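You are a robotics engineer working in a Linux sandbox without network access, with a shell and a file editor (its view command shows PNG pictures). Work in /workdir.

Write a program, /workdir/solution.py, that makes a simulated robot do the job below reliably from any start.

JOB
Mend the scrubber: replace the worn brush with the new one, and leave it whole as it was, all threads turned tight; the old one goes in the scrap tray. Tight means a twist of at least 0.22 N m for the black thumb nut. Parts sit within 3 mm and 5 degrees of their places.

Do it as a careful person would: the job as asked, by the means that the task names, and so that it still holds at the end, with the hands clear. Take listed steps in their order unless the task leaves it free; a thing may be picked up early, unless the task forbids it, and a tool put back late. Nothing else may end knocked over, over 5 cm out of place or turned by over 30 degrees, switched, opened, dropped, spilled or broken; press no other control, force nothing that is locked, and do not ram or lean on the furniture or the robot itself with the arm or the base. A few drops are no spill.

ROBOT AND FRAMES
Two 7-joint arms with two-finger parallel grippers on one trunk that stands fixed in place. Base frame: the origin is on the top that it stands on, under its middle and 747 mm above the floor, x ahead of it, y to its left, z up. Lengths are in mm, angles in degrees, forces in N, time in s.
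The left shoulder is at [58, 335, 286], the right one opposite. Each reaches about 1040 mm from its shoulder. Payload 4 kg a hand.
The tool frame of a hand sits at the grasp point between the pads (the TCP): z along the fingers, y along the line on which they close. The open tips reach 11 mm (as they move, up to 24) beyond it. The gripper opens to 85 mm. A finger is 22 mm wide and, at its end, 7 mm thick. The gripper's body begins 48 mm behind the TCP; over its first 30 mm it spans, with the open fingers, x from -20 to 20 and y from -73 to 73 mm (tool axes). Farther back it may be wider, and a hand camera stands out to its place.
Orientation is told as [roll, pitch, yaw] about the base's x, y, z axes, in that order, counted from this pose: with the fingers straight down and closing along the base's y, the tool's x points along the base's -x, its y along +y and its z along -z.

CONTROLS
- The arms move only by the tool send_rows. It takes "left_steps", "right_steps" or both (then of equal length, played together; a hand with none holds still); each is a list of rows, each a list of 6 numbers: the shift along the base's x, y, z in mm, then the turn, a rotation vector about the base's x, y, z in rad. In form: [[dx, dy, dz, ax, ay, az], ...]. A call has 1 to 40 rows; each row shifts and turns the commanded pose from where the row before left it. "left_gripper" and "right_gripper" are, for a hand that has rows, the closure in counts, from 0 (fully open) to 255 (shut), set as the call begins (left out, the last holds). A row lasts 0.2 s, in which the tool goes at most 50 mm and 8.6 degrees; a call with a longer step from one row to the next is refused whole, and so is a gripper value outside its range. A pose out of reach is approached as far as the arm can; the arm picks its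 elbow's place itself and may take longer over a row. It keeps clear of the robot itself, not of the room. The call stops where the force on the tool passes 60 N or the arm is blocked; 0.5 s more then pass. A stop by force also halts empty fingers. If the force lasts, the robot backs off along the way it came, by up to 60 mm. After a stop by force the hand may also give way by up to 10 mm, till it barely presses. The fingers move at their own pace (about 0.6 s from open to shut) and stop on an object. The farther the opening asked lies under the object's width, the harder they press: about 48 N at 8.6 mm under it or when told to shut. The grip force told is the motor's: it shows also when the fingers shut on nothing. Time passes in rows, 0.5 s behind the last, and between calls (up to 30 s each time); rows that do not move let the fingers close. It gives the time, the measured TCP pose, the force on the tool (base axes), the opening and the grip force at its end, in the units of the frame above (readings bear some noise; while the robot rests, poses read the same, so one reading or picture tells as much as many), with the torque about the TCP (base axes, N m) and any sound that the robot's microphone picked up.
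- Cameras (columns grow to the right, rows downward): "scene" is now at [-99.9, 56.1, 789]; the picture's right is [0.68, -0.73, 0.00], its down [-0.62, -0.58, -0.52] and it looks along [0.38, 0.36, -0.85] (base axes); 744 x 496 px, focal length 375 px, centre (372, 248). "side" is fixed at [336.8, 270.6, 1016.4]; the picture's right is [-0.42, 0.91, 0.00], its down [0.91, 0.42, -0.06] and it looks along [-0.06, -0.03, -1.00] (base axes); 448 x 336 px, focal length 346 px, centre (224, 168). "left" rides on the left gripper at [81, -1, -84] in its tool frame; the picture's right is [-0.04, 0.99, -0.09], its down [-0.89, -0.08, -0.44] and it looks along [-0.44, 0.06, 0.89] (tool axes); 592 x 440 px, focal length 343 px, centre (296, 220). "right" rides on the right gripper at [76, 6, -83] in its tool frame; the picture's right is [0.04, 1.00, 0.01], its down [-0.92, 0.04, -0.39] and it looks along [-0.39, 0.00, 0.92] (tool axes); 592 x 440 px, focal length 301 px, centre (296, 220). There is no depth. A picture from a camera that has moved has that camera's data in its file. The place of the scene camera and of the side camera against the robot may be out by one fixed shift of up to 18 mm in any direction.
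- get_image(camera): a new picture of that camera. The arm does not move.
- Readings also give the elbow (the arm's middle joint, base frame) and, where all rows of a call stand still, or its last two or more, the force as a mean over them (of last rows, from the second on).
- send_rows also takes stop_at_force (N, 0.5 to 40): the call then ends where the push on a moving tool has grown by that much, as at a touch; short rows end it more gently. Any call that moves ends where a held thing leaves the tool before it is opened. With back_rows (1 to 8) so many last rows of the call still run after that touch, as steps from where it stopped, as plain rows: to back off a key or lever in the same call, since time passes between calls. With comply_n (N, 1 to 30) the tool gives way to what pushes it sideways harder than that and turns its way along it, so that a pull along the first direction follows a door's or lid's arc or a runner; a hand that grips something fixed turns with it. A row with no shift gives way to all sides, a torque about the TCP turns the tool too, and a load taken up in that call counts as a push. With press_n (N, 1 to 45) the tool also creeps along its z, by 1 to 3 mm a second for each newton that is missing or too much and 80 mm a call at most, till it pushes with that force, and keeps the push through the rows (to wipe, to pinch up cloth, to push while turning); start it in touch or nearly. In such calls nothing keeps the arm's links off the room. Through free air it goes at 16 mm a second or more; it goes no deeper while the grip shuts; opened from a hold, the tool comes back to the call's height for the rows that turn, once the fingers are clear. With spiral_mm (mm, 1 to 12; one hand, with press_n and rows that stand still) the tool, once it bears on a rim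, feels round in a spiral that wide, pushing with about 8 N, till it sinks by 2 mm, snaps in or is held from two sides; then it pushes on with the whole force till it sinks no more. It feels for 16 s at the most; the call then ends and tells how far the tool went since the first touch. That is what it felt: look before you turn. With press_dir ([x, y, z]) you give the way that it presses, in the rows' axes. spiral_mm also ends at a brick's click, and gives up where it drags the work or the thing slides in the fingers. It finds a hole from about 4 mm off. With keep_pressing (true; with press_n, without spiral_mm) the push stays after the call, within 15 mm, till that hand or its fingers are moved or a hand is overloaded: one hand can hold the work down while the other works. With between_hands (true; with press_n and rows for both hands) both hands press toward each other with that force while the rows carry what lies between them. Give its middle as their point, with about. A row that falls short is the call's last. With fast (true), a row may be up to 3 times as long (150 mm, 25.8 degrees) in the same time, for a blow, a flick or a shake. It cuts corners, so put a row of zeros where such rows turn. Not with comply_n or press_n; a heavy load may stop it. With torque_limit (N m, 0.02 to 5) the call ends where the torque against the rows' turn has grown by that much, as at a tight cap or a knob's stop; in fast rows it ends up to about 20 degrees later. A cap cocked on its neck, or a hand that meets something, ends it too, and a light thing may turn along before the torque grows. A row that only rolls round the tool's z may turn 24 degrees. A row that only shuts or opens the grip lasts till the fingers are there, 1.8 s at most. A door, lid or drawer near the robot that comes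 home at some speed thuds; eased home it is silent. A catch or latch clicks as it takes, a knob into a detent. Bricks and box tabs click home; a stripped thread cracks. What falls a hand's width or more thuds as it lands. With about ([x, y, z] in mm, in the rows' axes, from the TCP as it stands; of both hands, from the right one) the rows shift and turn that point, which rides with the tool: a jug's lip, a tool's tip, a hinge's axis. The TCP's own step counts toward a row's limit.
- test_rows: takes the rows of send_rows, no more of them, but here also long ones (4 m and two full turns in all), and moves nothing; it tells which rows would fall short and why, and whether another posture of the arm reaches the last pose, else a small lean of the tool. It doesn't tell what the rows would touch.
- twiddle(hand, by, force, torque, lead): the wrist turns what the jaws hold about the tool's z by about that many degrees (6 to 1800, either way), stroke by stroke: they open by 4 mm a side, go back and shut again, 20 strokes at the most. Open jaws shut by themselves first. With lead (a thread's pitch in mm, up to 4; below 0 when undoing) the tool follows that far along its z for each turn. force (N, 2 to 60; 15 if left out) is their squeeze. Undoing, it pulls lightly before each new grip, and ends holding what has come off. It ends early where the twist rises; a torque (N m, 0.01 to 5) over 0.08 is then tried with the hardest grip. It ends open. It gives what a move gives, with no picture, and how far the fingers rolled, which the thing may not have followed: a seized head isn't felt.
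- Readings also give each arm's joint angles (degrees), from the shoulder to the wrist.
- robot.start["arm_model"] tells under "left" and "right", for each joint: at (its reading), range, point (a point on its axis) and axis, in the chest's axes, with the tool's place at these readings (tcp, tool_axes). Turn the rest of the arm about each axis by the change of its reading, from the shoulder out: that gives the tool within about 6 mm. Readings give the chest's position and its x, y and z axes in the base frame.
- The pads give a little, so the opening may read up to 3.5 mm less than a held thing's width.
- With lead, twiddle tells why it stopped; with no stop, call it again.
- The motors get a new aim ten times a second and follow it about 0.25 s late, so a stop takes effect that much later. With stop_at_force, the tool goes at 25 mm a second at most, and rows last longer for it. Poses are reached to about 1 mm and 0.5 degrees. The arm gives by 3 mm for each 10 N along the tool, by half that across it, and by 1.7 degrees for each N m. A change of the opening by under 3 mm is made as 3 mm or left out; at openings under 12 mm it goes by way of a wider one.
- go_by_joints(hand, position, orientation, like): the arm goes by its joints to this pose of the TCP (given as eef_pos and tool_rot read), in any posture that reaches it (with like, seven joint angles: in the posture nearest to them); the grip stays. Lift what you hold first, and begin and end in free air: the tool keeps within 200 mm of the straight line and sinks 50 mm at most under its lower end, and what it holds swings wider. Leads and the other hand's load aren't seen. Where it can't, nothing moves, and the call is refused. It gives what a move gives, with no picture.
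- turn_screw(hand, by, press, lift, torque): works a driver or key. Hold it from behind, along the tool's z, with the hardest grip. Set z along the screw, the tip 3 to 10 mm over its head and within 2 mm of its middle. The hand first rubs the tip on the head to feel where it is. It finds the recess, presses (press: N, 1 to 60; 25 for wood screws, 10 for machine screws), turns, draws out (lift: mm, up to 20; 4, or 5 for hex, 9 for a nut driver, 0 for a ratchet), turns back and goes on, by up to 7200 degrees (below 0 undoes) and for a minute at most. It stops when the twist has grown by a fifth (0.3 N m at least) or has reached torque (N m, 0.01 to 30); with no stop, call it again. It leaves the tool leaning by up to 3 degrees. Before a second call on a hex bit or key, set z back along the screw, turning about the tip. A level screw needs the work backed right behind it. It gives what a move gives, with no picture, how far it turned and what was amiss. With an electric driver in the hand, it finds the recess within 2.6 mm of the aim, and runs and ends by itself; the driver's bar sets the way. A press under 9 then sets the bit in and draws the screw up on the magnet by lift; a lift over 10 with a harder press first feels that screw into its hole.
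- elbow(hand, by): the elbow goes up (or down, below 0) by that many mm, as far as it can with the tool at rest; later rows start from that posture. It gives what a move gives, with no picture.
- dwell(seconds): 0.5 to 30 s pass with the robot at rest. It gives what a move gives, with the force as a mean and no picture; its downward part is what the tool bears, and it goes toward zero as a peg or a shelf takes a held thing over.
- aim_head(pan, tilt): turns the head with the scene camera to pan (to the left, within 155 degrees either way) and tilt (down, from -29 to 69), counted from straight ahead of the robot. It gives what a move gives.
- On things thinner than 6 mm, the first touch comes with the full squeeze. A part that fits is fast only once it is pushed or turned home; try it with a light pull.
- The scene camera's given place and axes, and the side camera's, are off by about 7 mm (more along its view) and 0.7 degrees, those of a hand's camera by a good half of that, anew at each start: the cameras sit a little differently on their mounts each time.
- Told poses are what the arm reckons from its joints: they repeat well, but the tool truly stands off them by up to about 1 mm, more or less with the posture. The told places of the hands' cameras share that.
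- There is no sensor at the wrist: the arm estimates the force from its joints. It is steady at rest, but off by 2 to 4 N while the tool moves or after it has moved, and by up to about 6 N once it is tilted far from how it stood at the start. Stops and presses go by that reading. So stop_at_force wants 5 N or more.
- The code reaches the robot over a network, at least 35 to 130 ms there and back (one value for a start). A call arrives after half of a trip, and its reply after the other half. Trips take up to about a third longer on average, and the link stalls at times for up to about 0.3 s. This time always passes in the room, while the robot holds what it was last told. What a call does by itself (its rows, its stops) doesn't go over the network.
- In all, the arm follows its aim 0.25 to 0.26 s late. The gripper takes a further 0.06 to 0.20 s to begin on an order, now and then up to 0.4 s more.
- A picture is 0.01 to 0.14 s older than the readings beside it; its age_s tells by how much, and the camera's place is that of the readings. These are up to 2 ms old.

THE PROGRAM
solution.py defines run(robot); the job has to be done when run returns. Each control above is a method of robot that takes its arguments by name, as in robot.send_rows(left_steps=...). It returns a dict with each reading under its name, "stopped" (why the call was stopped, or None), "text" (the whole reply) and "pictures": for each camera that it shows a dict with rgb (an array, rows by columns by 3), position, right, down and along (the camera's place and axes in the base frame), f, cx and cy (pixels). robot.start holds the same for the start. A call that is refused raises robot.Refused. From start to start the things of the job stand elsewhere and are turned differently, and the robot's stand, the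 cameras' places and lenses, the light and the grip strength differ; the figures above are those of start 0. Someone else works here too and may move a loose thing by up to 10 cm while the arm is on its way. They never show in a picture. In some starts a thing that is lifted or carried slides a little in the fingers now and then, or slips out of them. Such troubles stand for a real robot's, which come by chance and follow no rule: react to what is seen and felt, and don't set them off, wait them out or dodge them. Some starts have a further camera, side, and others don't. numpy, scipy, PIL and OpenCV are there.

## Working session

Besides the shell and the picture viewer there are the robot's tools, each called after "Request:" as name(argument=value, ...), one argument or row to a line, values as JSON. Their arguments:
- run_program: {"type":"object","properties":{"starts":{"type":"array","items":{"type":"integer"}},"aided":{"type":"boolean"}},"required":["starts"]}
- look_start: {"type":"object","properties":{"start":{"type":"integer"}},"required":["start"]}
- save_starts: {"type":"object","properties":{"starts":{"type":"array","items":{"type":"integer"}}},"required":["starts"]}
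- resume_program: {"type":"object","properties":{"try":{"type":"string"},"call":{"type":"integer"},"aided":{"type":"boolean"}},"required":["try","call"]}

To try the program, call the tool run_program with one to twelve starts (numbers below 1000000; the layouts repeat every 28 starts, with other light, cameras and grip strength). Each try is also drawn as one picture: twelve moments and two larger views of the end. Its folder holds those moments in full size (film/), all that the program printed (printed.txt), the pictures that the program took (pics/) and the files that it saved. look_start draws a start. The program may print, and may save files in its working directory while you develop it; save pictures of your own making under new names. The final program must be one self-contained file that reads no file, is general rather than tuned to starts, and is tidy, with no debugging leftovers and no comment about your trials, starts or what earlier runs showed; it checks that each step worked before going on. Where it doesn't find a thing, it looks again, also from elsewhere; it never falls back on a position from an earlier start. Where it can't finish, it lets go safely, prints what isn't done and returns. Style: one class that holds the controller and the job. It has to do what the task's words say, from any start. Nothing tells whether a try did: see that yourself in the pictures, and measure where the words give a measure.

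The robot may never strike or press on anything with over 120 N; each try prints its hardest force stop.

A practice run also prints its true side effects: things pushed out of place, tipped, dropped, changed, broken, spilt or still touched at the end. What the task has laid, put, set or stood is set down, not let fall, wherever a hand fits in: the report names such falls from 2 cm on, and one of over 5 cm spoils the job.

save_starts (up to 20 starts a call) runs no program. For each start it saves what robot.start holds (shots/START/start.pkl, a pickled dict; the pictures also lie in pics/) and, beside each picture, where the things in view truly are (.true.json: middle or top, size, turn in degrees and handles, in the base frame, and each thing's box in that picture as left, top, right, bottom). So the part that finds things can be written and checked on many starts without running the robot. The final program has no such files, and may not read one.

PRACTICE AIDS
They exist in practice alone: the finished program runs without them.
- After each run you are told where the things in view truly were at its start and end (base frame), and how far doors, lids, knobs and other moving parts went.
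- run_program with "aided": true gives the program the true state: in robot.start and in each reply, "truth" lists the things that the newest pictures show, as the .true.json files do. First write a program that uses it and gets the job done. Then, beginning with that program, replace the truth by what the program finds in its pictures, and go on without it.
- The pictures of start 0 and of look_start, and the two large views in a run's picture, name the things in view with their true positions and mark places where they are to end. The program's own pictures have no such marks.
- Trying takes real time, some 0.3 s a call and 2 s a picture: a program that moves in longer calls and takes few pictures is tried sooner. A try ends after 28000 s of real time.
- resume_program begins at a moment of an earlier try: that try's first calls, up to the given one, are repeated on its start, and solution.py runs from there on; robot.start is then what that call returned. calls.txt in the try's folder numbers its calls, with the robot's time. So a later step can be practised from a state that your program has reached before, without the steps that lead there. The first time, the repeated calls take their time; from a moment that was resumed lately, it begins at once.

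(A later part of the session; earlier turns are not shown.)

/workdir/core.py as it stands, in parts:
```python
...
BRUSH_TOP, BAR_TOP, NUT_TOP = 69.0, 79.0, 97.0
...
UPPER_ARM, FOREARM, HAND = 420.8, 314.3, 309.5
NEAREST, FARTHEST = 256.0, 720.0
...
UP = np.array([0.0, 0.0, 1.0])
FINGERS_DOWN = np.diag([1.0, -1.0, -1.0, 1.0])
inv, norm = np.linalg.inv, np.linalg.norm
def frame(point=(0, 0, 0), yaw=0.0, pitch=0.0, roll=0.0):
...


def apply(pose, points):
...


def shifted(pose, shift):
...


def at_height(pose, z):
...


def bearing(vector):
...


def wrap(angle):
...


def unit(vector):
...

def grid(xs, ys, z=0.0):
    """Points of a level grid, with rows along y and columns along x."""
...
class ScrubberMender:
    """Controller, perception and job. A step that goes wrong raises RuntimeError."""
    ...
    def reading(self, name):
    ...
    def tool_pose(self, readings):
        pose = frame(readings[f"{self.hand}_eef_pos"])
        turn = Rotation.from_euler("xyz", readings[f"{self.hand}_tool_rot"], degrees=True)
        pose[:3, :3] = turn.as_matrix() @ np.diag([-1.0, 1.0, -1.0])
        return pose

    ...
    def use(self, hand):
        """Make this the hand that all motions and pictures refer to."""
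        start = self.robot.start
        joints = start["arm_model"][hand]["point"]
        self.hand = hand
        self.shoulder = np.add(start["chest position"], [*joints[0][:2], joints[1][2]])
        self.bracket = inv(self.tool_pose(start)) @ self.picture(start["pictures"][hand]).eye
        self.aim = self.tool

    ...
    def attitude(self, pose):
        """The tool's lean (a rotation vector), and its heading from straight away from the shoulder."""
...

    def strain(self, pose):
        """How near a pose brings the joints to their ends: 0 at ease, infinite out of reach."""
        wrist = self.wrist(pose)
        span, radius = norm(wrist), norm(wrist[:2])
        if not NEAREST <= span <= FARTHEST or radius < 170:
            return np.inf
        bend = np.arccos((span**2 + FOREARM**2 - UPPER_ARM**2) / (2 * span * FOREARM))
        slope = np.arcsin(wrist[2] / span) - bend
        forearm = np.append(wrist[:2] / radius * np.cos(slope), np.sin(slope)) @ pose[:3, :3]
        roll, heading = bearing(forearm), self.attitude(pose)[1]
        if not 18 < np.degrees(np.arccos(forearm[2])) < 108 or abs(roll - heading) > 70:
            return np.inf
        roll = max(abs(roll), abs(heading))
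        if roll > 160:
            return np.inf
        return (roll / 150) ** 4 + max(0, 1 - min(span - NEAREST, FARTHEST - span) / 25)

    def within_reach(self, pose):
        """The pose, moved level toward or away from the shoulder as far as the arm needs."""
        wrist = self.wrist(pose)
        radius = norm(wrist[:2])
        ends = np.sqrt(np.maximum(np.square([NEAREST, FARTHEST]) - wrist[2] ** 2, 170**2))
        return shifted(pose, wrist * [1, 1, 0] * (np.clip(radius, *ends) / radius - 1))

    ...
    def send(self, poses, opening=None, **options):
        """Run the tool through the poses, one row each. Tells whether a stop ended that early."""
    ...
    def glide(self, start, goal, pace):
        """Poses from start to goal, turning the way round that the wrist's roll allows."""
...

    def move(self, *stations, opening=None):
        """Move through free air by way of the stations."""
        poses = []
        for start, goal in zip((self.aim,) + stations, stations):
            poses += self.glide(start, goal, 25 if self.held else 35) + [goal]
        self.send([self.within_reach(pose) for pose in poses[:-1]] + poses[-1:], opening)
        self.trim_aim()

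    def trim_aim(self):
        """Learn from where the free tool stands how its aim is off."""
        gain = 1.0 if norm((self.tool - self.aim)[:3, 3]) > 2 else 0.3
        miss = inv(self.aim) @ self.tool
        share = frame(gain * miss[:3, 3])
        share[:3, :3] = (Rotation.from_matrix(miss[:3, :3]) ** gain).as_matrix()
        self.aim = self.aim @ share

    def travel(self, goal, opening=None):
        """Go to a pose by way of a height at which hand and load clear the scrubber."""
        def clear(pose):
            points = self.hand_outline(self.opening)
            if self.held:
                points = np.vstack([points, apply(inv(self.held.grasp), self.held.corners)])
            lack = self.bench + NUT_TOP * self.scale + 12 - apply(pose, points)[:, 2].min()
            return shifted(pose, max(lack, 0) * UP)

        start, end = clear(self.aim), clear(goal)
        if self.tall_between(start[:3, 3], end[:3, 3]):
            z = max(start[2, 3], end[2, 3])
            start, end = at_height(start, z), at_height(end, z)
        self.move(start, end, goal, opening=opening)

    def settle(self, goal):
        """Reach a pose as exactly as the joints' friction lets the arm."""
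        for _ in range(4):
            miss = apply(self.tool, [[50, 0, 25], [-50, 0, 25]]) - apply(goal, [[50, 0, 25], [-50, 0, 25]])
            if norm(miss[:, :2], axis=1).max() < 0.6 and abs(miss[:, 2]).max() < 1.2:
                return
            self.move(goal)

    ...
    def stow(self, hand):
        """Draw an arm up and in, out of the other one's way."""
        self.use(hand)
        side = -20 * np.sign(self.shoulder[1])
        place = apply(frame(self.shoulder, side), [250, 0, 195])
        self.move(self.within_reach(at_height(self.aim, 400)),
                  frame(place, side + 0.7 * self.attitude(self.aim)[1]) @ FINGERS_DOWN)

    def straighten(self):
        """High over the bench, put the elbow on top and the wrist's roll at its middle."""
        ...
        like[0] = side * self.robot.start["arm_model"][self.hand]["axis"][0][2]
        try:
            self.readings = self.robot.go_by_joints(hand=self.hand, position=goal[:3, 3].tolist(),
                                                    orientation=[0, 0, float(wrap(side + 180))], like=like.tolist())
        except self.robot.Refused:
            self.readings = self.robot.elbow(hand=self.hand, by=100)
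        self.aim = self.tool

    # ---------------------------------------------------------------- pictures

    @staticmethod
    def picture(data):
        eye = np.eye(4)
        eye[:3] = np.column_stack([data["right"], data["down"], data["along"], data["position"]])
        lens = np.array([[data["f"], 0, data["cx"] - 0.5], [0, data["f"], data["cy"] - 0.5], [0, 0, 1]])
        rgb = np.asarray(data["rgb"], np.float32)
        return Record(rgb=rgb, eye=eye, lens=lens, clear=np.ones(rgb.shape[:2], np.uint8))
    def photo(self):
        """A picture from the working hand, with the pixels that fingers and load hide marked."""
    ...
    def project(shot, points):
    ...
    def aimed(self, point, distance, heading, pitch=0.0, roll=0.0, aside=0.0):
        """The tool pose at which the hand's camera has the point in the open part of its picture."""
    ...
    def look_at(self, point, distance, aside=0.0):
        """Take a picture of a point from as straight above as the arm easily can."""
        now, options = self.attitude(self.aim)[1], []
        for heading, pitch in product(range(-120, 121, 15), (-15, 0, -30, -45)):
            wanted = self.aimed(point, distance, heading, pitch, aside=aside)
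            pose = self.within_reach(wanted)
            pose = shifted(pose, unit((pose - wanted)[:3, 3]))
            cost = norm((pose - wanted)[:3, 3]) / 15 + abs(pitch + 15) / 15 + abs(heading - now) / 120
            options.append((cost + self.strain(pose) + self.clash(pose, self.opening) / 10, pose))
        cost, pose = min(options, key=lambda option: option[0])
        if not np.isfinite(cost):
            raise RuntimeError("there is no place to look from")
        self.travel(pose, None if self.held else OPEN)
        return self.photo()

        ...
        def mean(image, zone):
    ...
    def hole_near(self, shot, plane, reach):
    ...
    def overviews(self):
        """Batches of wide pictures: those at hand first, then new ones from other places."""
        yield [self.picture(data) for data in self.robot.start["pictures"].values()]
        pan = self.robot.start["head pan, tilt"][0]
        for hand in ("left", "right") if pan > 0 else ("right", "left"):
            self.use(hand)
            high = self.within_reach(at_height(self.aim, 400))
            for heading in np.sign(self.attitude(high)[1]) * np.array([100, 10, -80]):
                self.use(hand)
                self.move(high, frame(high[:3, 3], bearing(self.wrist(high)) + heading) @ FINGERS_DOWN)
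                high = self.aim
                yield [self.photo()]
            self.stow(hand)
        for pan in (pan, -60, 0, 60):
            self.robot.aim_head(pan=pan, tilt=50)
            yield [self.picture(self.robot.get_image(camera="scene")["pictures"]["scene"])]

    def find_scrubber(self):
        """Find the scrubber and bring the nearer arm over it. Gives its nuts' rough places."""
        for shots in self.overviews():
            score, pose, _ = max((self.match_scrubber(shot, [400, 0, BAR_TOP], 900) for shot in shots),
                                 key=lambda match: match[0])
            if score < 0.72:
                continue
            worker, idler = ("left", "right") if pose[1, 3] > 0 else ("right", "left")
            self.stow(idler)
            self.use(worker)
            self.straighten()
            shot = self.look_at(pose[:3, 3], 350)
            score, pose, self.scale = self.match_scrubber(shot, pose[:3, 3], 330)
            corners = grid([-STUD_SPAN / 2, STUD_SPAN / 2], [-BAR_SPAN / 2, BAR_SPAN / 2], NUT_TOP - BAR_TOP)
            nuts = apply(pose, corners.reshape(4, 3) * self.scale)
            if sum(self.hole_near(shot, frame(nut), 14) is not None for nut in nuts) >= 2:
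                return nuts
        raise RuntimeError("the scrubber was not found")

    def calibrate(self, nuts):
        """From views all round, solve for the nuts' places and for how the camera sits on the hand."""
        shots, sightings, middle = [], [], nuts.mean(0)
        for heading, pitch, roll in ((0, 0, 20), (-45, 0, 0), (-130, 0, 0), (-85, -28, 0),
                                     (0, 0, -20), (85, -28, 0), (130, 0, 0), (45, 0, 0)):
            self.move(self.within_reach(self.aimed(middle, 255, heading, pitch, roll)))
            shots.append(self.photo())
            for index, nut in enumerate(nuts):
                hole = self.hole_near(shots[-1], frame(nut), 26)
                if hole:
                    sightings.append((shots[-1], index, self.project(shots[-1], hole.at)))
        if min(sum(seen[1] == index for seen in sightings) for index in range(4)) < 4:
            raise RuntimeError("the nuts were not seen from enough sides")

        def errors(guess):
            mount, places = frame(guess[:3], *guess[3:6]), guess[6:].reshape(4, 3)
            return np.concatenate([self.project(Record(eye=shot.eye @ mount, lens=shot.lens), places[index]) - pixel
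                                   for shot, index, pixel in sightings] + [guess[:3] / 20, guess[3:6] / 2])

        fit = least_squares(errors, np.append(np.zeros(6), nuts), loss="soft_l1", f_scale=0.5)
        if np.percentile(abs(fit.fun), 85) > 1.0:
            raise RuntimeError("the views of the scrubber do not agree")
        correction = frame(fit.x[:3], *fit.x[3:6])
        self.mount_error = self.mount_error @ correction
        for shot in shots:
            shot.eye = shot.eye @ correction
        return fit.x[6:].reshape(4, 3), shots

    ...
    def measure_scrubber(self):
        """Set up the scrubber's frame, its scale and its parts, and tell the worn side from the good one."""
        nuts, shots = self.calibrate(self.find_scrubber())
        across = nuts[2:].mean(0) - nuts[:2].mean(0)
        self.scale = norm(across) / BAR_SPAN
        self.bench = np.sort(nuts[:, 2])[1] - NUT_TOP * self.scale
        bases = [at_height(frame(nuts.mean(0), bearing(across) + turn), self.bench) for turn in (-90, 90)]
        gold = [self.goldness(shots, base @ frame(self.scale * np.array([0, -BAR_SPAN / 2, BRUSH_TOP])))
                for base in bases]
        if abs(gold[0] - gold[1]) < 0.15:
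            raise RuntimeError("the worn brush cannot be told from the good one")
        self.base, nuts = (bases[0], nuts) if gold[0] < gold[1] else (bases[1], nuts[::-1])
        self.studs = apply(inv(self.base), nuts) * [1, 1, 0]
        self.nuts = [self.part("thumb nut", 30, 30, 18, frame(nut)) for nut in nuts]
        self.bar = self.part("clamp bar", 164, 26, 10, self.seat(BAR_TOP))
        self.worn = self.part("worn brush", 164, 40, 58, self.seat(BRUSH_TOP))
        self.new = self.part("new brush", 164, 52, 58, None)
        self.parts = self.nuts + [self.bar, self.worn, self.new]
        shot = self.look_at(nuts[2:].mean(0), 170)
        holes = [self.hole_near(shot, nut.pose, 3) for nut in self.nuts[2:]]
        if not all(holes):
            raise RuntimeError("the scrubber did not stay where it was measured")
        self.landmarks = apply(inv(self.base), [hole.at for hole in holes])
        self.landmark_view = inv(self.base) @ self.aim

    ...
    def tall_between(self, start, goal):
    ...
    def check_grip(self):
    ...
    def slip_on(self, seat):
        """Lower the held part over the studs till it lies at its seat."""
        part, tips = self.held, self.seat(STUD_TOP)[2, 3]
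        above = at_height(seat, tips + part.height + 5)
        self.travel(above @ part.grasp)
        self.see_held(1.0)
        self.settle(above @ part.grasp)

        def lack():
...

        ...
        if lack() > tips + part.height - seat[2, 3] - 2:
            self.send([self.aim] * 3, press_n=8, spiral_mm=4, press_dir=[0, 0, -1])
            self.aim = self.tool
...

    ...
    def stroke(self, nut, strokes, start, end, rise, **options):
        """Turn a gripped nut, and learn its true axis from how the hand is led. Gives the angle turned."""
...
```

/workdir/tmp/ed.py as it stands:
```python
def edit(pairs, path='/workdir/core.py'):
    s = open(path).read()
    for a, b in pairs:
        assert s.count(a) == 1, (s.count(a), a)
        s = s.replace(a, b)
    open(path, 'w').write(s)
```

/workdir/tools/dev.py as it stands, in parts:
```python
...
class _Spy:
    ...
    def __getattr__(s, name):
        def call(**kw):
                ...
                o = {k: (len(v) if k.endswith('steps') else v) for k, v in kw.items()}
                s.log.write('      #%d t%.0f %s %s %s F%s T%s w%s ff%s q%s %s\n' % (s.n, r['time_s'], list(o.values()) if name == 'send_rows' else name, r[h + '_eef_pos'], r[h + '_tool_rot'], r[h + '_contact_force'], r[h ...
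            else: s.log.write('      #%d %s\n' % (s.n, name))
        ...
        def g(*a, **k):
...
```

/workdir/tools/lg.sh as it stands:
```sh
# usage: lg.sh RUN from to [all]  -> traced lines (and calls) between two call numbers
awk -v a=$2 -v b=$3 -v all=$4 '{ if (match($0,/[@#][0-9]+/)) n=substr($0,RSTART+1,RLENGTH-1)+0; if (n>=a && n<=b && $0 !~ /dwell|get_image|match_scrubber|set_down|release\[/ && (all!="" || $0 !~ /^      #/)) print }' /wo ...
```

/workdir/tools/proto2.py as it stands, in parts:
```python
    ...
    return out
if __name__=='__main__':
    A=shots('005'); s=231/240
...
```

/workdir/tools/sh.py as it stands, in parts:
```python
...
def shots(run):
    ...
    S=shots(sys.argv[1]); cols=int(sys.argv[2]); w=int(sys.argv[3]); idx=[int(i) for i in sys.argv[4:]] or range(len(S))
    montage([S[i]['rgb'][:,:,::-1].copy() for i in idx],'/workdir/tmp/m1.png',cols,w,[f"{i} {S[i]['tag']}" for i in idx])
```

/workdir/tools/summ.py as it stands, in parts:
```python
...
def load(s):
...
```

```bash
cd /workdir && f() { sh tools/lg.sh 010_start31 $1 $2 1 | grep '^#'| sed 's/ ff[0-9]*//; s/ q\[[^]]*\]//'; }; f 108 115; f 324 341; f 365 376; f 412 437 | grep '0.5,'; f 538 542; f 566 568; f 592 597
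```

```text
#108 t227 [18] [328.4,-483.0,124.1] [-0.2,0.0,-109.5] F[0.5,-0.7,0.3] T0.23 w31.6 
#109 t228 [3] [328.2,-483.1,126.2] [-0.3,0.0,-109.7] F[1.0,-0.8,-1.1] T0.22 w31.6 
#110 t230 [3] [328.4,-483.1,129.3] [-0.2,0.0,-109.7] F[0.6,-0.4,-0.5] T0.01 w31.6 
#111 t231 [12,2] [328.2,-483.0,135.4] [-0.2,0.0,-109.7] F[0.5,-1.0,-0.5] T0.04 w31.6 
#112 t234 [15] [433.5,-405.0,46.6] [-0.1,0.3,-140.1] F[0.2,0.2,0.9] T0.25 w31.6 
#113 t237 [6.0,16] [433.4,-404.8,29.4] [-0.2,0.3,-140.1] F[-0.7,-0.2,0.8] T0.47 w31.6 ['row 12']
#114 t239 [6.0,7] [433.7,-405.0,29.4] [-0.1,0.3,-140.1] F[0.3,-0.1,1.0] T0.38 w31.6 ['row 3']
#115 t240 [116,1] [433.7,-405.0,29.4] [-0.1,0.3,-140.1] F[0.3,-0.3,0.5] T0.39 w46.4 
#324 t649 [116,3] [434.5,-405.4,48.1] [-0.1,-0.1,159.8] F[0.9,-0.4,2.5] T0.1 w46.4 
#325 t651 [6.0,6] [434.1,-405.9,31.0] [-0.1,-0.1,159.8] F[-0.6,-0.7,-0.2] T0.42 w46.4 
#326 t652 [255,1] [434.2,-405.8,31.1] [-0.1,-0.1,159.8] F[-0.6,-0.7,-0.2] T0.38 w31.6 
#329 t654 [2] [434.5,-405.5,51.0] [-0.1,-0.1,159.9] F[0.2,0.0,-0.3] T0.2 w31.6 
#330 t659 [20] [327.6,-483.5,133.0] [0.1,0.0,-109.9] F[-0.4,-0.2,1.2] T0.29 w31.6 
#333 t661 [2] [329.4,-483.7,132.9] [0.1,0.0,-109.9] F[-0.7,-0.7,1.4] T0.19 w31.6 
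#334 t662 [2] [329.4,-483.8,133.0] [0.1,0.0,-109.9] F[-0.7,-0.7,1.6] T0.19 w31.6 
#335 t663 [2] [328.3,-484.4,132.9] [0.1,0.0,-109.9] F[-0.3,0.6,1.7] T0.11 w31.6 
#336 t664 [2] [327.7,-483.4,133.0] [0.1,0.0,-109.4] F[-0.1,0.5,1.1] T0.24 w31.6 
#337 t666 [6.0,10] [328.0,-483.4,126.1] [0.1,-0.1,-109.4] F[0.6,0.9,-3.3] T0.47 w31.6 ['row 5']
#338 t668 [6.0,5] [328.2,-483.7,126.1] [0.1,0.0,-109.4] F[-1.4,0.6,2.2] T0.28 w31.6 ['row 4']
#339 t669 [12,10] [328.2,-483.7,126.1] [0.1,0.0,-109.4] F[-1.1,0.8,1.3] T0.16 w31.6 ['row 5']
#340 t676 [8,4,[0,0,-1],3] [328.0,-482.7,126.1] [0.7,-0.6,-109.8] F[-0.6,0.0,0.8] T0.39 w31.6 ['the right tool went since the first touch: 
#341 t677 [10,6] [328.1,-482.7,126.1] [0.7,-0.6,-109.7] F[0.0,-0.2,2.4] T0.36 w31.6 ['row 4']
#365 t711 [2] [328.9,-483.5,132.1] [-0.1,0.1,-109.8] F[0.0,0.1,2.1] T0.22 w31.2 
#366 t712 [2] [328.9,-483.5,132.1] [-0.1,0.1,-109.8] F[0.1,0.1,2.1] T0.22 w31.2 
#367 t713 [2] [327.8,-484.0,133.2] [-0.1,0.1,-109.9] F[0.3,0.3,1.8] T0.33 w31.2 
#368 t715 [6.0,11] [328.2,-483.4,125.5] [-0.1,0.1,-109.9] F[2.0,0.8,1.7] T0.34 w31.2 ['row 7']
#369 t716 [6.0,6] [328.2,-483.4,125.5] [-0.1,0.1,-109.8] F[2.1,0.8,1.8] T0.34 w31.2 ['row 3']
#370 t718 [12,10] [328.2,-483.4,125.5] [-0.1,0.1,-109.8] F[2.0,0.7,1.9] T0.35 w31.2 ['row 6']
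#371 t735 [8,4,[0,0,-1],3] [328.1,-483.2,125.0] [0.5,-0.4,-110.8] F[-1.8,2.8,11.8] T0.23 w31.2 ['the right tool went since the first touch:
#372 t736 [10,5] [328.0,-483.2,125.0] [0.6,-0.4,-110.8] F[0.7,0.9,2.0] T0.21 w31.2 ['row 3']
#373 t737 [255,1] [328.0,-483.2,125.0] [0.6,-0.4,-110.8] F[0.5,0.8,1.7] T0.2 w31.2 
#374 t743 [0.5,24] [327.0,-484.9,124.1] [0.0,0.2,50.2] F[-2.5,0.0,6.0] T0.17 w31.2 
#375 t744 [116,1] [327.0,-484.9,124.1] [-0.1,0.2,50.3] F[0.3,0.1,-0.1] T0.15 w46.0 
#376 t748 [18] [327.6,-484.5,123.2] [-0.3,0.0,-109.8] F[-0.5,-0.8,0.4] T0.18 w46.0 
#412 t863 [18] [328.0,-484.3,115.6] [0.1,-0.1,-110.1] F[-0.5,0.7,2.3] T0.25 w46.0 
#414 t870 [0.5,24] [327.7,-484.3,115.0] [0.1,-0.1,49.5] F[-1.4,-0.7,-0.4] T0.37 w31.9 
#418 t881 [0.5,24] [327.4,-484.3,114.9] [-0.5,0.0,49.6] F[-0.3,1.7,0.6] T0.06 w32.4 
#419 t882 [116,1] [327.6,-484.4,115.9] [-0.5,0.0,49.6] F[1.1,1.0,0.1] T0.09 w46.8 
#420 t887 [18] [328.1,-484.3,115.8] [-0.2,0.1,-110.3] F[0.5,-0.1,0.9] T0.2 w46.8 
#422 t894 [0.5,24] [327.9,-484.1,115.4] [-0.1,0.0,49.9] F[-0.4,1.4,-0.5] T0.47 w31.9 
#426 t905 [0.5,24] [327.9,-484.0,115.5] [-0.2,0.1,50.5] F[1.0,2.8,-0.1] T0.54 w31.9 
#430 t918 [0.5,24] [327.9,-484.1,115.6] [-0.2,0.1,50.4] F[-0.4,0.8,2.6] T0.8 w32.4 
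#434 t925 [0.5,24] [327.6,-484.6,115.8] [0.0,0.0,-111.7] F[1.9,1.6,2.3] T-0.15 w31.6 ['row 3: TQ']
#436 t935 [0.5,40] [327.8,-484.5,115.9] [-0.1,-0.2,96.2] F[0.8,0.8,-0.3] T1.07 w31.2 
#437 t936 [0.5,11] [327.7,-484.4,115.9] [-0.1,-0.2,91.5] F[1.2,0.5,2.1] T0.09 w31.9 ['row 3: TQ']
#538 t1147 [6.0,10] [328.2,-483.3,125.8] [-0.1,0.1,-109.9] F[0.0,2.2,1.3] T0.32 w31.9 ['row 6']
#539 t1149 [6.0,5] [328.1,-483.3,125.8] [0.1,0.1,-109.9] F[0.8,0.5,-0.5] T0.35 w31.9 ['row 3']
#540 t1150 [12,10] [328.0,-483.3,125.8] [0.2,0.1,-109.8] F[0.7,-0.3,-0.3] T0.41 w31.9 ['row 5']
#541 t1167 [8,4,[0,0,-1],3] [328.4,-482.8,125.3] [0.2,-1.2,-114.2] F[-4.7,-3.4,6.4] T0.25 w31.9 ['the right tool went since the first touc
#542 t1168 [10,5] [328.4,-482.9,125.4] [0.2,-1.0,-114.2] F[-3.4,-1.6,1.4] T0.32 w31.9 ['row 3']
#566 t1204 [6.0,10] [323.9,-481.2,125.5] [-0.1,-0.2,-109.8] F[1.6,0.7,-2.0] T0.42 w31.6 ['row 7']
#567 t1205 [6.0,5] [324.1,-481.5,125.5] [0.0,-0.1,-109.8] F[0.4,1.5,0.3] T0.44 w31.6 ['row 3']
#568 t1207 [12,10] [324.1,-481.5,125.5] [0.0,-0.1,-109.8] F[0.4,1.4,0.4] T0.51 w31.6 ['row 6']
#592 t1241 [6.0,10] [323.7,-481.7,127.7] [0.1,0.1,-109.8] F[1.2,-1.3,-0.1] T0.13 w31.2 ['row 5']
#593 t1242 [6.0,7] [323.8,-481.9,126.4] [0.0,0.1,-109.8] F[0.8,-1.2,0.5] T0.19 w31.2 ['row 2']
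#594 t1243 [6.0,6] [324.0,-481.9,126.4] [0.0,0.1,-109.8] F[1.0,-0.3,1.3] T0.17 w31.2 ['row 3']
#595 t1245 [12,11] [324.0,-481.9,126.4] [0.0,0.1,-109.8] F[0.8,-0.9,1.5] T0.15 w31.2 ['row 6']
#596 t1262 [8,4,[0,0,-1],3] [324.1,-480.7,125.2] [-0.3,-0.9,-110.2] F[3.6,5.7,7.8] T0.15 w31.2 ['the right tool went since the first touch
#597 t1263 [10,6] [324.0,-480.7,125.2] [-0.3,-0.8,-110.1] F[0.2,0.4,0.9] T0.16 w31.2 ['row 3']
```

```bash
cd /workdir
W=150 sh tools/lg.sh 010_start36 0 700 | grep -v -E 'best_place|comes_off|goldness|let_go|Done|track|tray' | sed 's/see_part\[.*\] ->/see_part/; s/pick\[.*\] ->/pick/'
```

```text
@6 find_scrubber[] -> .. 
@30 calibrate[..] ->  mount<0.3 -0.8 -3.7 y0.1 t0.6>
@33 measure_scrubber[] ->  base<372.4 -377.0 -1.4 y-121.7> s1.0626
@57 find_part[new brush,[ 567.34 -605.01   68.21]] ->  new brush<613.0 -506.6 68.8 y58.6>
@57 plan_strokes[0] -> {cost=3.77 grasp=<0.0 0.0 12.4 y0.0> pitch=0 ends=[-88.12,111.88]} 
@60 see_part True nut<314.5 -277.0 102.9 y0.0>
@109 unscrew[0] ->  nut<314.5 -277.3 109.1 y0.0> seat<314.7 -276.4 -1.4 y-121.8>
@117 see_part True nut<408.5 -211.9 17.7 y19.8>
@120 plan_strokes[1] -> {cost=6.84 grasp=<6.5 0.0 11.5 y0.0 t16.0> pitch=16 ends=[-81.49,58.51]} 
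@123 see_part True nut<256.6 -370.3 102.1 y-0.0>
@198 unscrew[1] ->  nut<256.9 -371.0 109.1 y-0.0> seat<256.5 -369.9 -1.4 y-122.1>
@206 see_part True nut<257.5 -486.6 17.7 y-119.7>
@218 pick  clamp bar<285.7 -322.8 82.5 y-121.8> grasp<-2.6 0.0 18.1 y180.0 t8.0>
@226 see_part True clamp bar<495.3 -247.8 9.7 y-60.0>
@234 pick  worn brush<285.4 -323.2 71.9 y-121.8> grasp<-3.7 7.4 -1.3 y180.0 t8.0>
@248 see_part True worn brush<180.9 -140.1 65.1 y-153.0>
@266 see_part True new brush<613.6 -507.0 68.6 y58.6>
@271 see_held[3] ->  moved<-0.3 0.3 -0.0 y-0.1>
@272 pick  new brush<613.6 -507.0 68.6 y58.6> grasp<-2.4 13.5 -3.2 y-179.9 t8.0>
@275 see_held[1.00] ->  moved<-0.4 -0.3 -0.0 y0.0>
@282 slip_on[<285.7 -324.2 71.9 y-121.7>] ->  
@290 see_part True clamp bar<495.5 -248.3 10.7 y-60.0>
@295 see_held[3] ->  moved<-0.2 0.1 0.0 y0.1>
@296 pick  clamp bar<495.5 -248.3 10.7 y-60.0> grasp<-0.4 -0.1 15.8 y-0.1>
@299 Mishap: the clamp bar does not sit in the fingers as it should.
@307 see_part True clamp bar<502.7 -232.7 10.4 y-60.1>
@313 see_part True clamp bar<502.8 -232.9 10.5 y-60.0>
@318 see_held[3] ->  moved<-0.4 -0.0 0.0 y0.0>
@319 pick  clamp bar<502.8 -232.9 10.5 y-60.0> grasp<0.3 0.0 16.1 y-0.0>
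@322 Mishap: the clamp bar does not sit in the fingers as it should.
@330 see_part True clamp bar<503.1 -234.1 10.6 y-60.0>
@336 see_part True clamp bar<503.2 -233.7 10.4 y-60.0>
@341 see_held[3] ->  moved<-0.1 -0.2 -0.0 y0.0>
@342 pick  clamp bar<503.2 -233.7 10.4 y-60.0> grasp<-0.1 0.2 16.4 y-0.0>
@345 see_held[1.00] ->  moved<0.4 0.3 0.0 y-0.0>
@349 slip_on[<285.7 -324.4 82.5 y58.4>] ->  
@354 plan_strokes[0] -> {cost=3.77 grasp=<0.0 0.0 12.4 y0.0> pitch=0 ends=[-88.41,111.59]} 
@357 see_part True nut<408.6 -212.2 17.7 y19.8>
@362 see_held[3] ->  moved<-0.7 0.3 0.0 y0.0>
@363 pick  nut<408.6 -212.2 17.7 y19.8> grasp<1.1 -0.3 12.8 y0.0>
@366 see_held[1.00] ->  moved<0.2 -0.5 0.0 y0.0>
@369 slip_on[<314.6 -277.8 109.1 y111.6>] ->  
@429 tighten[0,{cost=3.77 grasp=<0.0 0.0 12.4 y0.0> pitch=0 ends=[-88.41,111.59]}] ->  
@438 find_part[nut<314.2 -277.0 101.7 y111.6>,[ 314.25 -277.03  101.65]] ->  nut<314.3 -276.8 103.0 y0.0>
@441 plan_strokes[1] -> {cost=6.82 grasp=<6.5 0.0 11.5 y0.0 t16.0> pitch=16 ends=[-81.97,58.03]} 
@444 see_part True nut<257.2 -486.7 17.7 y-119.7>
@449 see_held[3] ->  moved<-1.0 0.0 0.0 y0.0>
@450 pick  nut<257.2 -486.7 17.7 y-119.7> grasp<7.1 2.2 11.8 y20.0 t16.0>
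@453 see_held[1.00] ->  moved<-0.3 -0.2 0.0 y-0.0>
@458 slip_on[<256.6 -371.7 109.1 y58.0>] ->  
@530 tighten[1,{cost=6.82 grasp=<6.5 0.0 11.5 y0.0 t16.0> pitch=16 ends=[-81.97,58.03]}] ->  
@539 find_part[nut<256.5 -370.6 101.7 y58.0>,[ 256.47 -370.63  101.65]] ->  nut<256.4 -370.1 102.6 y0.0>
@539 plan_strokes[2] -> {cost=3.77 grasp=<0.0 0.0 12.4 y0.0> pitch=0 ends=[-107.16,92.84]} 
@542 see_part True nut<487.3 -383.5 101.7 y0.0>
@552 tighten[2,{cost=3.77 grasp=<0.0 0.0 12.4 y0.0> pitch=0 ends=[-107.16,92.84]}] ->  
@552 plan_strokes[3] -> {cost=3.77 grasp=<0.0 0.0 12.4 y0.0> pitch=0 ends=[-121.80,78.20]} 
@555 see_part True nut<429.4 -477.4 101.5 y0.0>
@565 tighten[3,{cost=3.77 grasp=<0.0 0.0 12.4 y0.0> pitch=0 ends=[-121.80,78.20]}] ->  
@565 The scrubber is mended.
```

```bash
cd /workdir && cat > tools/replay.py <<'E'
"""Offline access to a run's pictures, with the readings before each."""
import re, json, glob, sys, numpy as np, cv2, pickle, zlib
sys.path.insert(0, '/workdir')
from core import *
np.set_printoptions(precision=2, suppress=True, linewidth=180)
def pic(f):
    j = json.load(open(f[:-4] + '.json')); j['rgb'] = cv2.imread(f)[..., ::-1].copy(); j['file'] = f; return j
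class Run:
    def __init__(s, run):
        s.d = d = sorted(glob.glob('/workdir/runs/%s' % run) or glob.glob('/workdir/runs/%s*' % run))[0]
        files = sorted([f for f in glob.glob(d + '/pics/*.png') if not f.split('/')[-1].startswith('000')], key=lambda f: int(f.split('/')[-1].split('_')[0]))
        s.P, last, k = {}, dict(w=85.), 0
        for l in open(d + '/log.txt'):
            m = re.match(r'\s+#(\d+) get_image', l)
            if m:
                if k < len(files): s.P[int(m[1])] = (files[k], last)
                k += 1; continue
            m = re.search(r'#\d+ t\d+ .*?(\[[-\d., ]+\]) (\[[-\d., ]+\]) F.* w([\d.]+)', l)
            if m: last = dict(pos=eval(m[1]), rot=eval(m[2]), w=float(m[3]))
            m = re.search(r'#\d+ dwell (\[[-\d., ]+\]) (\[[-\d., ]+\])', l)
            if m: last = dict(pos=eval(m[1]), rot=eval(m[2]), w=last['w'])
        s.hand = 'left' if 'left' in files[-1].split('/')[-1] else 'right'
    def mender(s, n):
        f = [f for f in sorted(glob.glob(s.d + '/state*.pkl')) if int(re.search(r'state(\d+)', f)[1]) <= n][-1]
        m = ScrubberMender(Record(start={}, Refused=KeyError)); vars(m).update(pickle.loads(zlib.decompress(open(f, 'rb').read())))
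        m.hand = s.hand
        return m
    def at(s, m, n):
        f, r = s.P[n]; h = s.hand
        m.readings = {h + '_eef_pos': r['pos'], h + '_tool_rot': r['rot'], h + '_gripper_width': r['w'], 'stopped': None, 'text': ''}
        m.robot.dwell = lambda seconds: m.readings
        m.robot.get_image = lambda camera: {'pictures': {h: pic(f)}}
        return m
    def show(s, ns, cols=3, w=420, out='/workdir/tmp/m1.png'):
        ims = [cv2.putText(cv2.resize(cv2.imread(s.P[n][0]), (w, w * 440 // 592), interpolation=cv2.INTER_AREA), str(n), (5, 20), 0, .6, (0, 255, 255), 2) for n in ns]
        ims += [ims[0] * 0] * (-len(ims) % cols)
        cv2.imwrite(out, np.vstack([np.hstack(ims[i:i + cols]) for i in range(0, len(ims), cols)]))
if __name__ == '__main__':
    r = Run(sys.argv[1]); ns = []
    for a in sys.argv[4:]:
        lo, hi = (a.split('-') * 2)[:2]; ns += [n for n in r.P if int(lo) <= n <= int(hi)]
    r.show(ns, int(sys.argv[2]), int(sys.argv[3]))
E
python3 tools/replay.py 010_start36 3 420 295 299 318 322 341 345; sh tools/lg.sh 010_start36 291 303 1 | grep '^#'| sed 's/ q\[[^]]*\]//'
```

```text
#291 t630 [130,3] [495.7,-248.6,44.9] [0.0,-0.2,119.8] F[-0.9,-0.8,0.7] T0.04 w42.3 ff0 
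#292 t632 [6.0,7] [495.2,-247.8,26.4] [0.1,-0.3,119.8] F[0.9,-1.3,0.0] T0.13 w42.3 ff0 
#293 t634 [255,1] [495.1,-247.8,26.5] [0.0,-0.2,119.8] F[0.9,-1.1,0.0] T0.15 w27.6 ff46 
#296 t636 [2] [494.8,-248.3,47.0] [0.0,-0.3,119.8] F[-0.1,0.7,-2.4] T-0.09 w27.6 ff45 
#297 t641 [23] [285.5,-324.9,125.8] [0.0,0.1,-121.7] F[-1.8,0.8,-1.7] T0.12 w27.6 ff45 
#300 t648 [23] [501.3,-232.8,40.3] [0.1,-0.2,120.0] F[0.6,1.5,-0.4] T0.06 w27.6 ff46 
#301 t651 [6.0,16] [502.4,-232.8,26.4] [0.1,-0.2,120.0] F[-1.4,-1.1,1.1] T0.08 w27.6 ff46 ['row 11']
#302 t652 [6.0,8] [502.6,-232.6,26.4] [0.1,-0.2,120.0] F[-1.7,-1.2,2.2] T-0.02 w27.6 ff46 ['row 3']
#303 t653 [130,1] [502.6,-232.6,26.3] [0.1,-0.2,120.0] F[-1.2,-1.2,1.2] T0.02 w41.6 ff0 
```

View /workdir/tmp/m1.png

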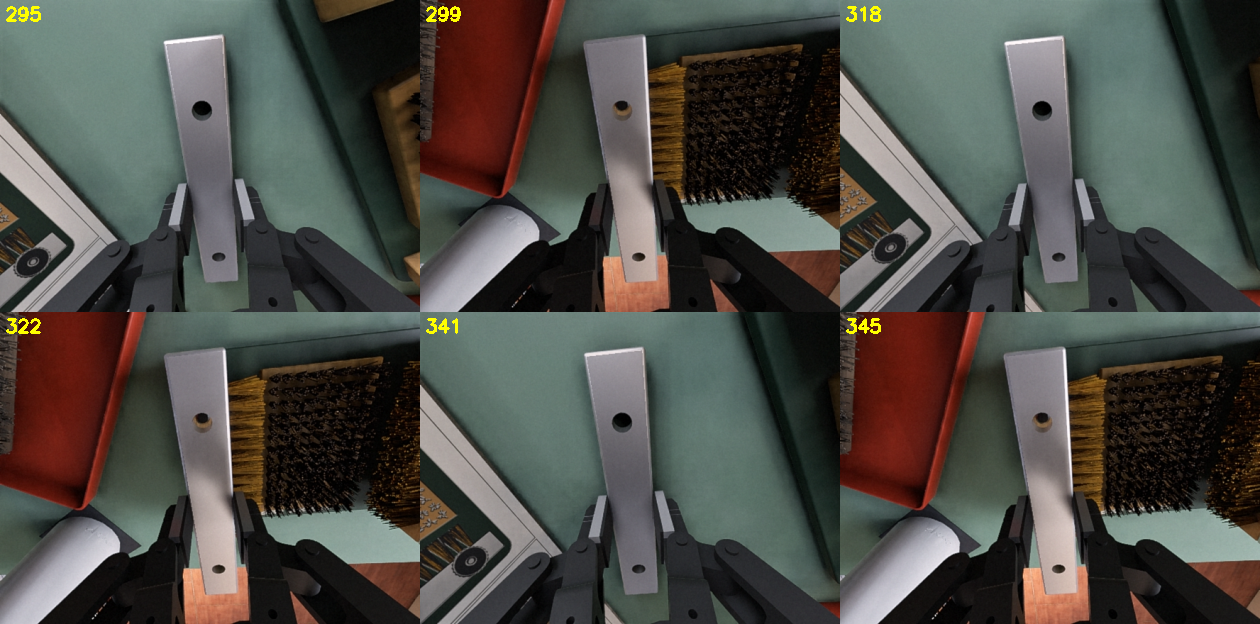

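```bash
cd /workdir && cat > tmp/a.py <<'E'
import sys; sys.path.insert(0,'/workdir/tools')
from replay import *
import summ
st=summ.load(1)[0]
m=ScrubberMender(Record(start=st)); m.use('right')
nuts=apply(frame([550,-400,85],30),grid([-52,52],[-96,96]).reshape(4,3))
M,A,B=nuts.mean(0),nuts[:2].mean(0),nuts[2:].mean(0)
lens=m.picture(st['pictures']['right']).lens
sets={'old':[(M,255,h,p,r) for h,p,r in ((0,0,20),(-45,0,0),(-130,0,0),(-85,-28,0),(0,0,-20),(85,-28,0),(130,0,0),(45,0,0))],
'a':[(M,260,0,0,20),(M,260,-125,0,0),(A,170,-75,-20,0),(B,170,-75,0,0),(M,400,0,-15,0),(M,260,0,0,-20),(M,260,125,0,0),(A,170,75,0,0),(B,170,75,-20,0)],
'b':[(M,380,-40,-15,0),(M,255,-125,0,0),(A,160,-85,-20,0),(B,160,-85,0,0),(M,255,0,0,0),(A,160,85,0,0),(B,160,85,-20,0),(M,255,125,0,0)],
'c':[(M,380,-40,-15,0),(M,255,-125,0,0),(A,160,-85,-20,0),(B,160,-85,0,0),(M,255,0,0,20),(M,255,0,0,-20),(M,380,40,-15,0),(M,255,125,0,0),(A,160,85,0,0),(B,160,85,-20,0)],
}
rng=np.random.default_rng(0)
for k,V in sets.items():
    out=[]
    for t in range(60):
        true=frame(rng.normal(0,2.5,3),*rng.normal(0,.3,3)); S=[]
        for v in V:
            T=m.aimed(*v); eye=T@m.bracket
            real=Record(eye=T@frame(rng.normal(0,.4,3),*rng.normal(0,.07,3))@m.bracket@true,lens=lens)
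            for i,n in enumerate(nuts):
                p=m.project(real,n)
                if 10<p[0]<580 and 10<p[1]<340: S.append((eye,i,p+rng.normal(0,.15,2)))
        def err(g):
            mo,pl=frame(g[:3],*g[3:6]),g[6:].reshape(4,3)
            return np.concatenate([m.project(Record(eye=e@mo,lens=lens),pl[i])-p for e,i,p in S]+[g[:3]/6,g[3:6]/1])
        x=least_squares(err,np.append(np.zeros(6),nuts)).x; pl=x[6:].reshape(4,3)
        # in-hand point error
        P=apply(inv(m.bracket@true),[0,0,12.]); E=m.bracket@frame(x[:3],*x[3:6]); q=apply(E,P); q=E[:3,3]+(q-E[:3,3])*(12-E[2,3])/(q[2]-E[2,3])
        out.append([100*(norm(pl[2:].mean(0)-pl[:2].mean(0))/192-1),pl[:,2].mean()-85,*(x[:3]-true[:3,3]),q[0],q[1]])
    print(k,len(S),'scale%,z,mount xyz,inhand xy',np.std(out,0))
E
python3 tmp/a.py
```

```text
old 30 scale%,z,mount xyz,inhand xy [0.81 0.55 0.83 0.64 2.   1.13 0.48]
a 28 scale%,z,mount xyz,inhand xy [0.25 0.88 0.57 0.53 0.82 0.69 0.35]
b 24 scale%,z,mount xyz,inhand xy [0.24 1.25 0.47 0.45 1.02 0.79 0.28]
c 32 scale%,z,mount xyz,inhand xy [0.24 0.81 0.45 0.49 0.71 0.61 0.3 ]
```

```bash
cd /workdir && cat > tmp/e2.py <<'E'
from ed import edit
import re
s=open('/workdir/core.py').read()
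def between(a,b): 
    i=s.index(a); return s[i:s.index(b,i)]
edit([
(between('    def strain(self','    def within_reach'),'''    def posture(self, pose):
        """Roughly the joint angles that reach a pose with the elbow on top."""
        wrist = self.wrist(pose)
        span = np.clip(norm(wrist), NEAREST, FARTHEST)
        slope = np.degrees(np.arccos(unit(wrist)[2]))
        upper, lower = (np.degrees(np.arccos((span**2 + a**2 - b**2) / (2 * span * a)))
                        for a, b in ((UPPER_ARM, FOREARM), (FOREARM, UPPER_ARM)))
        hand = inv(frame(yaw=bearing(wrist), pitch=slope + lower)) @ pose @ frame(yaw=180)
        return np.array([-bearing(wrist), slope - upper, 0, upper + lower,
                         *Rotation.from_matrix(hand[:3, :3]).as_euler("ZYZ", degrees=True)])

    def strain(self, pose):
        """How near a pose brings the joints to their ends: 0 at ease, infinite out of reach."""
        wrist = self.wrist(pose)
        span = norm(wrist)
        if not NEAREST <= span <= FARTHEST or norm(wrist[:2]) < 170:
            return np.inf
        twist, bend, roll = self.posture(pose)[4:]
        roll = max(abs(roll), abs(self.attitude(pose)[1]))
        if abs(twist) > 70 or not 18 < bend < 108 or roll > 160:
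            return np.inf
        return (roll / 150) ** 4 + max(0, 1 - min(span - NEAREST, FARTHEST - span) / 25)

'''),
('''        ends = np.sqrt(np.maximum(np.square([NEAREST, FARTHEST]) - wrist[2] ** 2, 170**2))
''','''        ends = np.sqrt(np.maximum(np.square([NEAREST, FARTHEST]) - wrist[2] ** 2, 170**2)) + [0.1, -0.1]
'''),
('''            pose = shifted(pose, unit((pose - wanted)[:3, 3]))
''',''),
(between('    def move(self','    def trim_aim'),'''    def move(self, *stations, opening=None):
        """Move in straight lines through free air, by way of the stations."""
        poses = [self.aim]
        for goal in stations:
            for pose in self.glide(poses[-1], goal, 25 if self.held else 35):
                poses += self.glide(poses[-1], self.within_reach(pose), 40)
        self.send(poses[1:] + self.glide(poses[-1], stations[-1], 25), opening)
        self.trim_aim()

    def swing(self, goal):
        """Cross free air by the joints, in hops short enough to run straight, bringing the elbow on top."""
        joints = self.reading("joint angles")
        astray = wrap(joints - self.posture(self.aim))
        poses = self.glide(self.aim, goal, 1e-3 + norm((goal - self.aim)[:3, 3]) / 30)
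        for pose, rest in zip(map(self.within_reach, poses), np.linspace(1, 0, len(poses) + 1)[1:]):
            like = self.posture(pose) + rest * astray
            if rest and abs(like - joints)[:6].max() < 25:
                continue
            turn = Rotation.from_matrix(pose[:3, :3] * [-1, 1, -1]).as_euler("xyz", degrees=True)
            try:
                self.readings = self.robot.go_by_joints(hand=self.hand, position=pose[:3, 3].tolist(),
                                                        orientation=turn.tolist(), like=like.tolist())
                self.aim = self.tool
            except self.robot.Refused:
                self.move(pose)
            self.check_grip()
            if self.readings["stopped"]:
                raise RuntimeError(f"the arm did not get there ({self.readings['stopped']})")
            joints = like

'''),
(between('            lack = self.bench + NUT_TOP','    def settle'),'''            lack = self.bench + NUT_TOP * self.scale + 25 - apply(pose, points)[:, 2].min()
            return self.within_reach(shifted(pose, max(lack, 0) * UP))

        def apart(a, b):
            return abs(apply(a, 100 * np.eye(3)) - apply(b, 100 * np.eye(3))).max() > 3

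        start, end = clear(self.aim), clear(goal)
        if self.tall_between(start[:3, 3], end[:3, 3]):
            z = max(start[2, 3], end[2, 3])
            start, end = (self.within_reach(at_height(pose, z)) for pose in (start, end))
        if apart(self.aim, goal):
            if apart(self.aim, start):
                self.move(start)
            self.swing(end)
        if apart(self.aim, goal) or opening is not None and abs(opening - self.opening) > 3:
            self.move(goal, opening=opening)

'''),
(between('        self.move(self.within_reach(at_height(self.aim, 400)),\n','    # ---------------------------------------------------------------- pictures'),
'''        self.move(self.within_reach(at_height(self.aim, 400)))
        self.swing(frame(place, side + 0.7 * self.attitude(self.aim)[1]) @ FINGERS_DOWN)

'''),
('''            high = self.within_reach(at_height(self.aim, 400))
            for heading in np.sign(self.attitude(high)[1]) * np.array([100, 10, -80]):
                self.use(hand)
                self.move(high, frame(high[:3, 3], bearing(self.wrist(high)) + heading) @ FINGERS_DOWN)
                high = self.aim
''','''            high = self.within_reach(at_height(self.aim, 400))
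            for heading in np.sign(self.attitude(high)[1]) * np.array([100, 10, -80]):
                self.use(hand)
                self.swing(frame(high[:3, 3], bearing(self.wrist(high)) + heading) @ FINGERS_DOWN)
'''),
('''            self.straighten()
''','''            self.move(self.within_reach(at_height(self.aim, 380)))
'''),
(between('        shots, sightings, middle = [], []','            shots.append(self.photo())'),
'''        shots, sightings = [], []
        middle, first, second = nuts.mean(0), nuts[:2].mean(0), nuts[2:].mean(0)
        for view in ((middle, 380, -40, -15), (middle, 255, -125), (first, 170, -85, -20), (second, 180, -85),
                     (middle, 255, 0, 0, 20), (middle, 255, 0, 0, -20), (middle, 380, 40, -15), (middle, 255, 125),
                     (first, 180, 85), (second, 170, 85, -20)):
            self.travel(self.within_reach(self.aimed(*view)))
'''),
('[guess[:3] / 20, guess[3:6] / 2]','[guess[:3] / 8, guess[3:6]]'),
('85) > 1.0:','85) > 2.0:'),
('holes = [self.hole_near(shot, nut.pose, 3)','holes = [self.hole_near(shot, nut.pose, 4)'),
('''            self.send([self.aim] * 3, press_n=8''','''            self.send([self.aim] * 3, press_n=8'''),
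])
E
cd tmp && python3 e2.py && cd .. && cat > tools/fk.py <<'E'
import sys; sys.path.insert(0,'/workdir/tools')
from replay import *
def fk(st,h,q,pts=False):
    a=st['arm_model'][h]; T=np.eye(4); P=[]
    for at,p,ax,qi in zip(a['at'],a['point'],a['axis'],q):
        P.append(apply(T,p)+st['chest position'])
        R=np.eye(4); R[:3,:3]=Rotation.from_rotvec(np.radians(qi-at)*unit(np.array(ax))).as_matrix()
        T=T@frame(p)@R@frame(-np.array(p))
    E=frame(a['tcp']); E[:3,:3]=np.array(a['tool_axes']).T
    T=frame(st['chest position'])@T@E
    return (T,P) if pts else T
def ik(st,h,pose,like):
    def e(q):
        T=fk(st,h,q); return np.r_[(T-pose)[:3,3],300*Rotation.from_matrix((T@inv(pose))[:3,:3]).as_rotvec(),0.05*(q-like)]
    return least_squares(e,like,method='lm',max_nfev=200).x
E
cat > tmp/a.py <<'E'
import sys; sys.path.insert(0,'/workdir/tools')
from fk import *
import summ
st=summ.load(1)[0]; h='right'
rng=np.random.default_rng(1)
class R:
    start=st; Refused=KeyError
    def set(s,q):
        s.q=q; T=fk(st,h,q)
        return {h+'_eef_pos':T[:3,3],h+'_tool_rot':Rotation.from_matrix(T[:3,:3]*[-1,1,-1]).as_euler('xyz',degrees=True),h+'_joint angles':q,'stopped':None}
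    def go_by_joints(s,hand,position,orientation,like):
        P=m.tool_pose({h+'_eef_pos':position,h+'_tool_rot':orientation}); q=ik(st,h,P,np.array(like))
        a,b,c=(fk(st,h,x)[:3,3] for x in (s.q,(s.q+q)/2,q))
        s.log.append([min(a[2],c[2])-b[2],norm(np.cross(b-a,unit(c-a))),abs(q-like).max()])
        return s.set(q)
r=R(); m=ScrubberMender(r); m.use(h)
def rp():
    while 1:
        az=rng.uniform(-70,70); P=frame(apply(frame(m.shoulder,az),[rng.uniform(170,750),0,rng.choice([-140,-140,-40,60])]),az+rng.uniform(-130,130),rng.choice([0,0,-15,16,-28]))@FINGERS_DOWN
        if np.isfinite(m.strain(P)): return P
O=[]
for t in range(60):
    A,B=rp(),rp(); sw=rng.uniform(-35,35)
    m.readings=r.set(ik(st,h,A,m.posture(A)+sw*np.array([.6,0,1,0,-.8,0,0]))); m.aim=m.tool; r.log=[]
    m.swing(B); O.append([*np.max(r.log,0),len(r.log),abs(r.q[2])])
print('sink,dev,|q-like|,hops,q3',np.percentile(O,[50,90,100],axis=0))
E
python3 tmp/a.py
```

```text
sink,dev,|q-like|,hops,q3 [[   5.95   96.92  137.35    3.     27.3 ]
 [ 283.6   589.03  377.99    7.     72.78]
 [1071.72 1060.15 2844.69   10.     94.07]]
```

```bash
cd /workdir && cat > tmp/b.py <<'E'
import sys; sys.path.insert(0,'/workdir/tools')
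from fk import *
import summ
st=summ.load(1)[0]
for h in ('right','left'):
    m=ScrubberMender(Record(start=st)); m.use(h)
    print(st[h+'_joint angles'], st['arm_model'][h]['at'])
    for q in ([10,30,0,100,0,50,0],[10,30,0,100,20,50,-60],[-30,10,0,120,-20,60,100]):
        T=fk(st,h,q); print(q,m.posture(T),m.attitude(T)[1])
E
python3 tmp/b.py; grep -n "def posture" -A10 core.py
```

```text
[-6.9, 13.0, 28.3, 88.5, -6.2, 80.1, -144.3] [-6.9, 12.98, 28.34, 88.49, -6.2, 80.06, -144.3]
[10, 30, 0, 100, 0, 50, 0] [-10.17  30.02   0.    99.98  -0.    50.     0.18] -0.1801596108995227
[10, 30, 0, 100, 20, 50, -60] [-10.16  30.01   0.   100.   -20.    50.03  60.17] -47.23684040907219
[-30, 10, 0, 120, -20, 60, 100] [ 29.74  10.01   0.   119.98  20.06  59.95 -99.77] 88.14166500746808
[40.3, 48.8, -0.1, 32.7, 0.1, 98.5, 139.7] [40.27, 48.82, -0.09, 32.68, 0.07, 98.5, 139.71]
[10, 30, 0, 100, 0, 50, 0] [10.17 30.01  0.   99.99  0.   50.   -0.16] 0.16310130156588798
[10, 30, 0, 100, 20, 50, -60] [ 10.17  30.     0.   100.01  20.    50.02 -60.16] 47.22741971465001
[-30, 10, 0, 120, -20, 60, 100] [-29.75  10.01   0.   119.98 -20.05  59.94  99.8 ] -88.1699862246338
129:    def posture(self, pose):
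130-        """Roughly the joint angles that reach a pose with the elbow on top."""
131-        wrist = self.wrist(pose)
132-        span = np.clip(norm(wrist), NEAREST, FARTHEST)
133-        slope = np.degrees(np.arccos(unit(wrist)[2]))
134-        upper, lower = (np.degrees(np.arccos((span**2 + a**2 - b**2) / (2 * span * a)))
135-                        for a, b in ((UPPER_ARM, FOREARM), (FOREARM, UPPER_ARM)))
136-        hand = inv(frame(yaw=bearing(wrist), pitch=slope + lower)) @ pose @ frame(yaw=180)
137-        return np.array([-bearing(wrist), slope - upper, 0, upper + lower,
138-                         *Rotation.from_matrix(hand[:3, :3]).as_euler("ZYZ", degrees=True)])
139-
```

```bash
cd /workdir && cat > tmp/e3.py <<'E'
from ed import edit
edit([
('''        return np.array([-bearing(wrist), slope - upper, 0, upper + lower,
                         *Rotation.from_matrix(hand[:3, :3]).as_euler("ZYZ", degrees=True)])
''','''        twist, bend, roll = Rotation.from_matrix(hand[:3, :3]).as_euler("ZYZ", degrees=True)
        mirror = -np.sign(self.robot.start["arm_model"][self.hand]["axis"][0][2])
        return np.array([-mirror * bearing(wrist), slope - upper, 0, upper + lower, mirror * twist, bend, mirror * roll])
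'''),
('"""Roughly the joint angles','"""The joint angles'),
])
E
cd tmp && python3 e3.py && cd .. && python3 tmp/a.py
```

```text
sink,dev,|q-like|,hops,q3 [[-5.   11.11  0.88  2.    0.03]
 [ 2.83 21.43  4.11  5.    0.15]
 [11.32 38.76 13.18  8.    0.27]]
```

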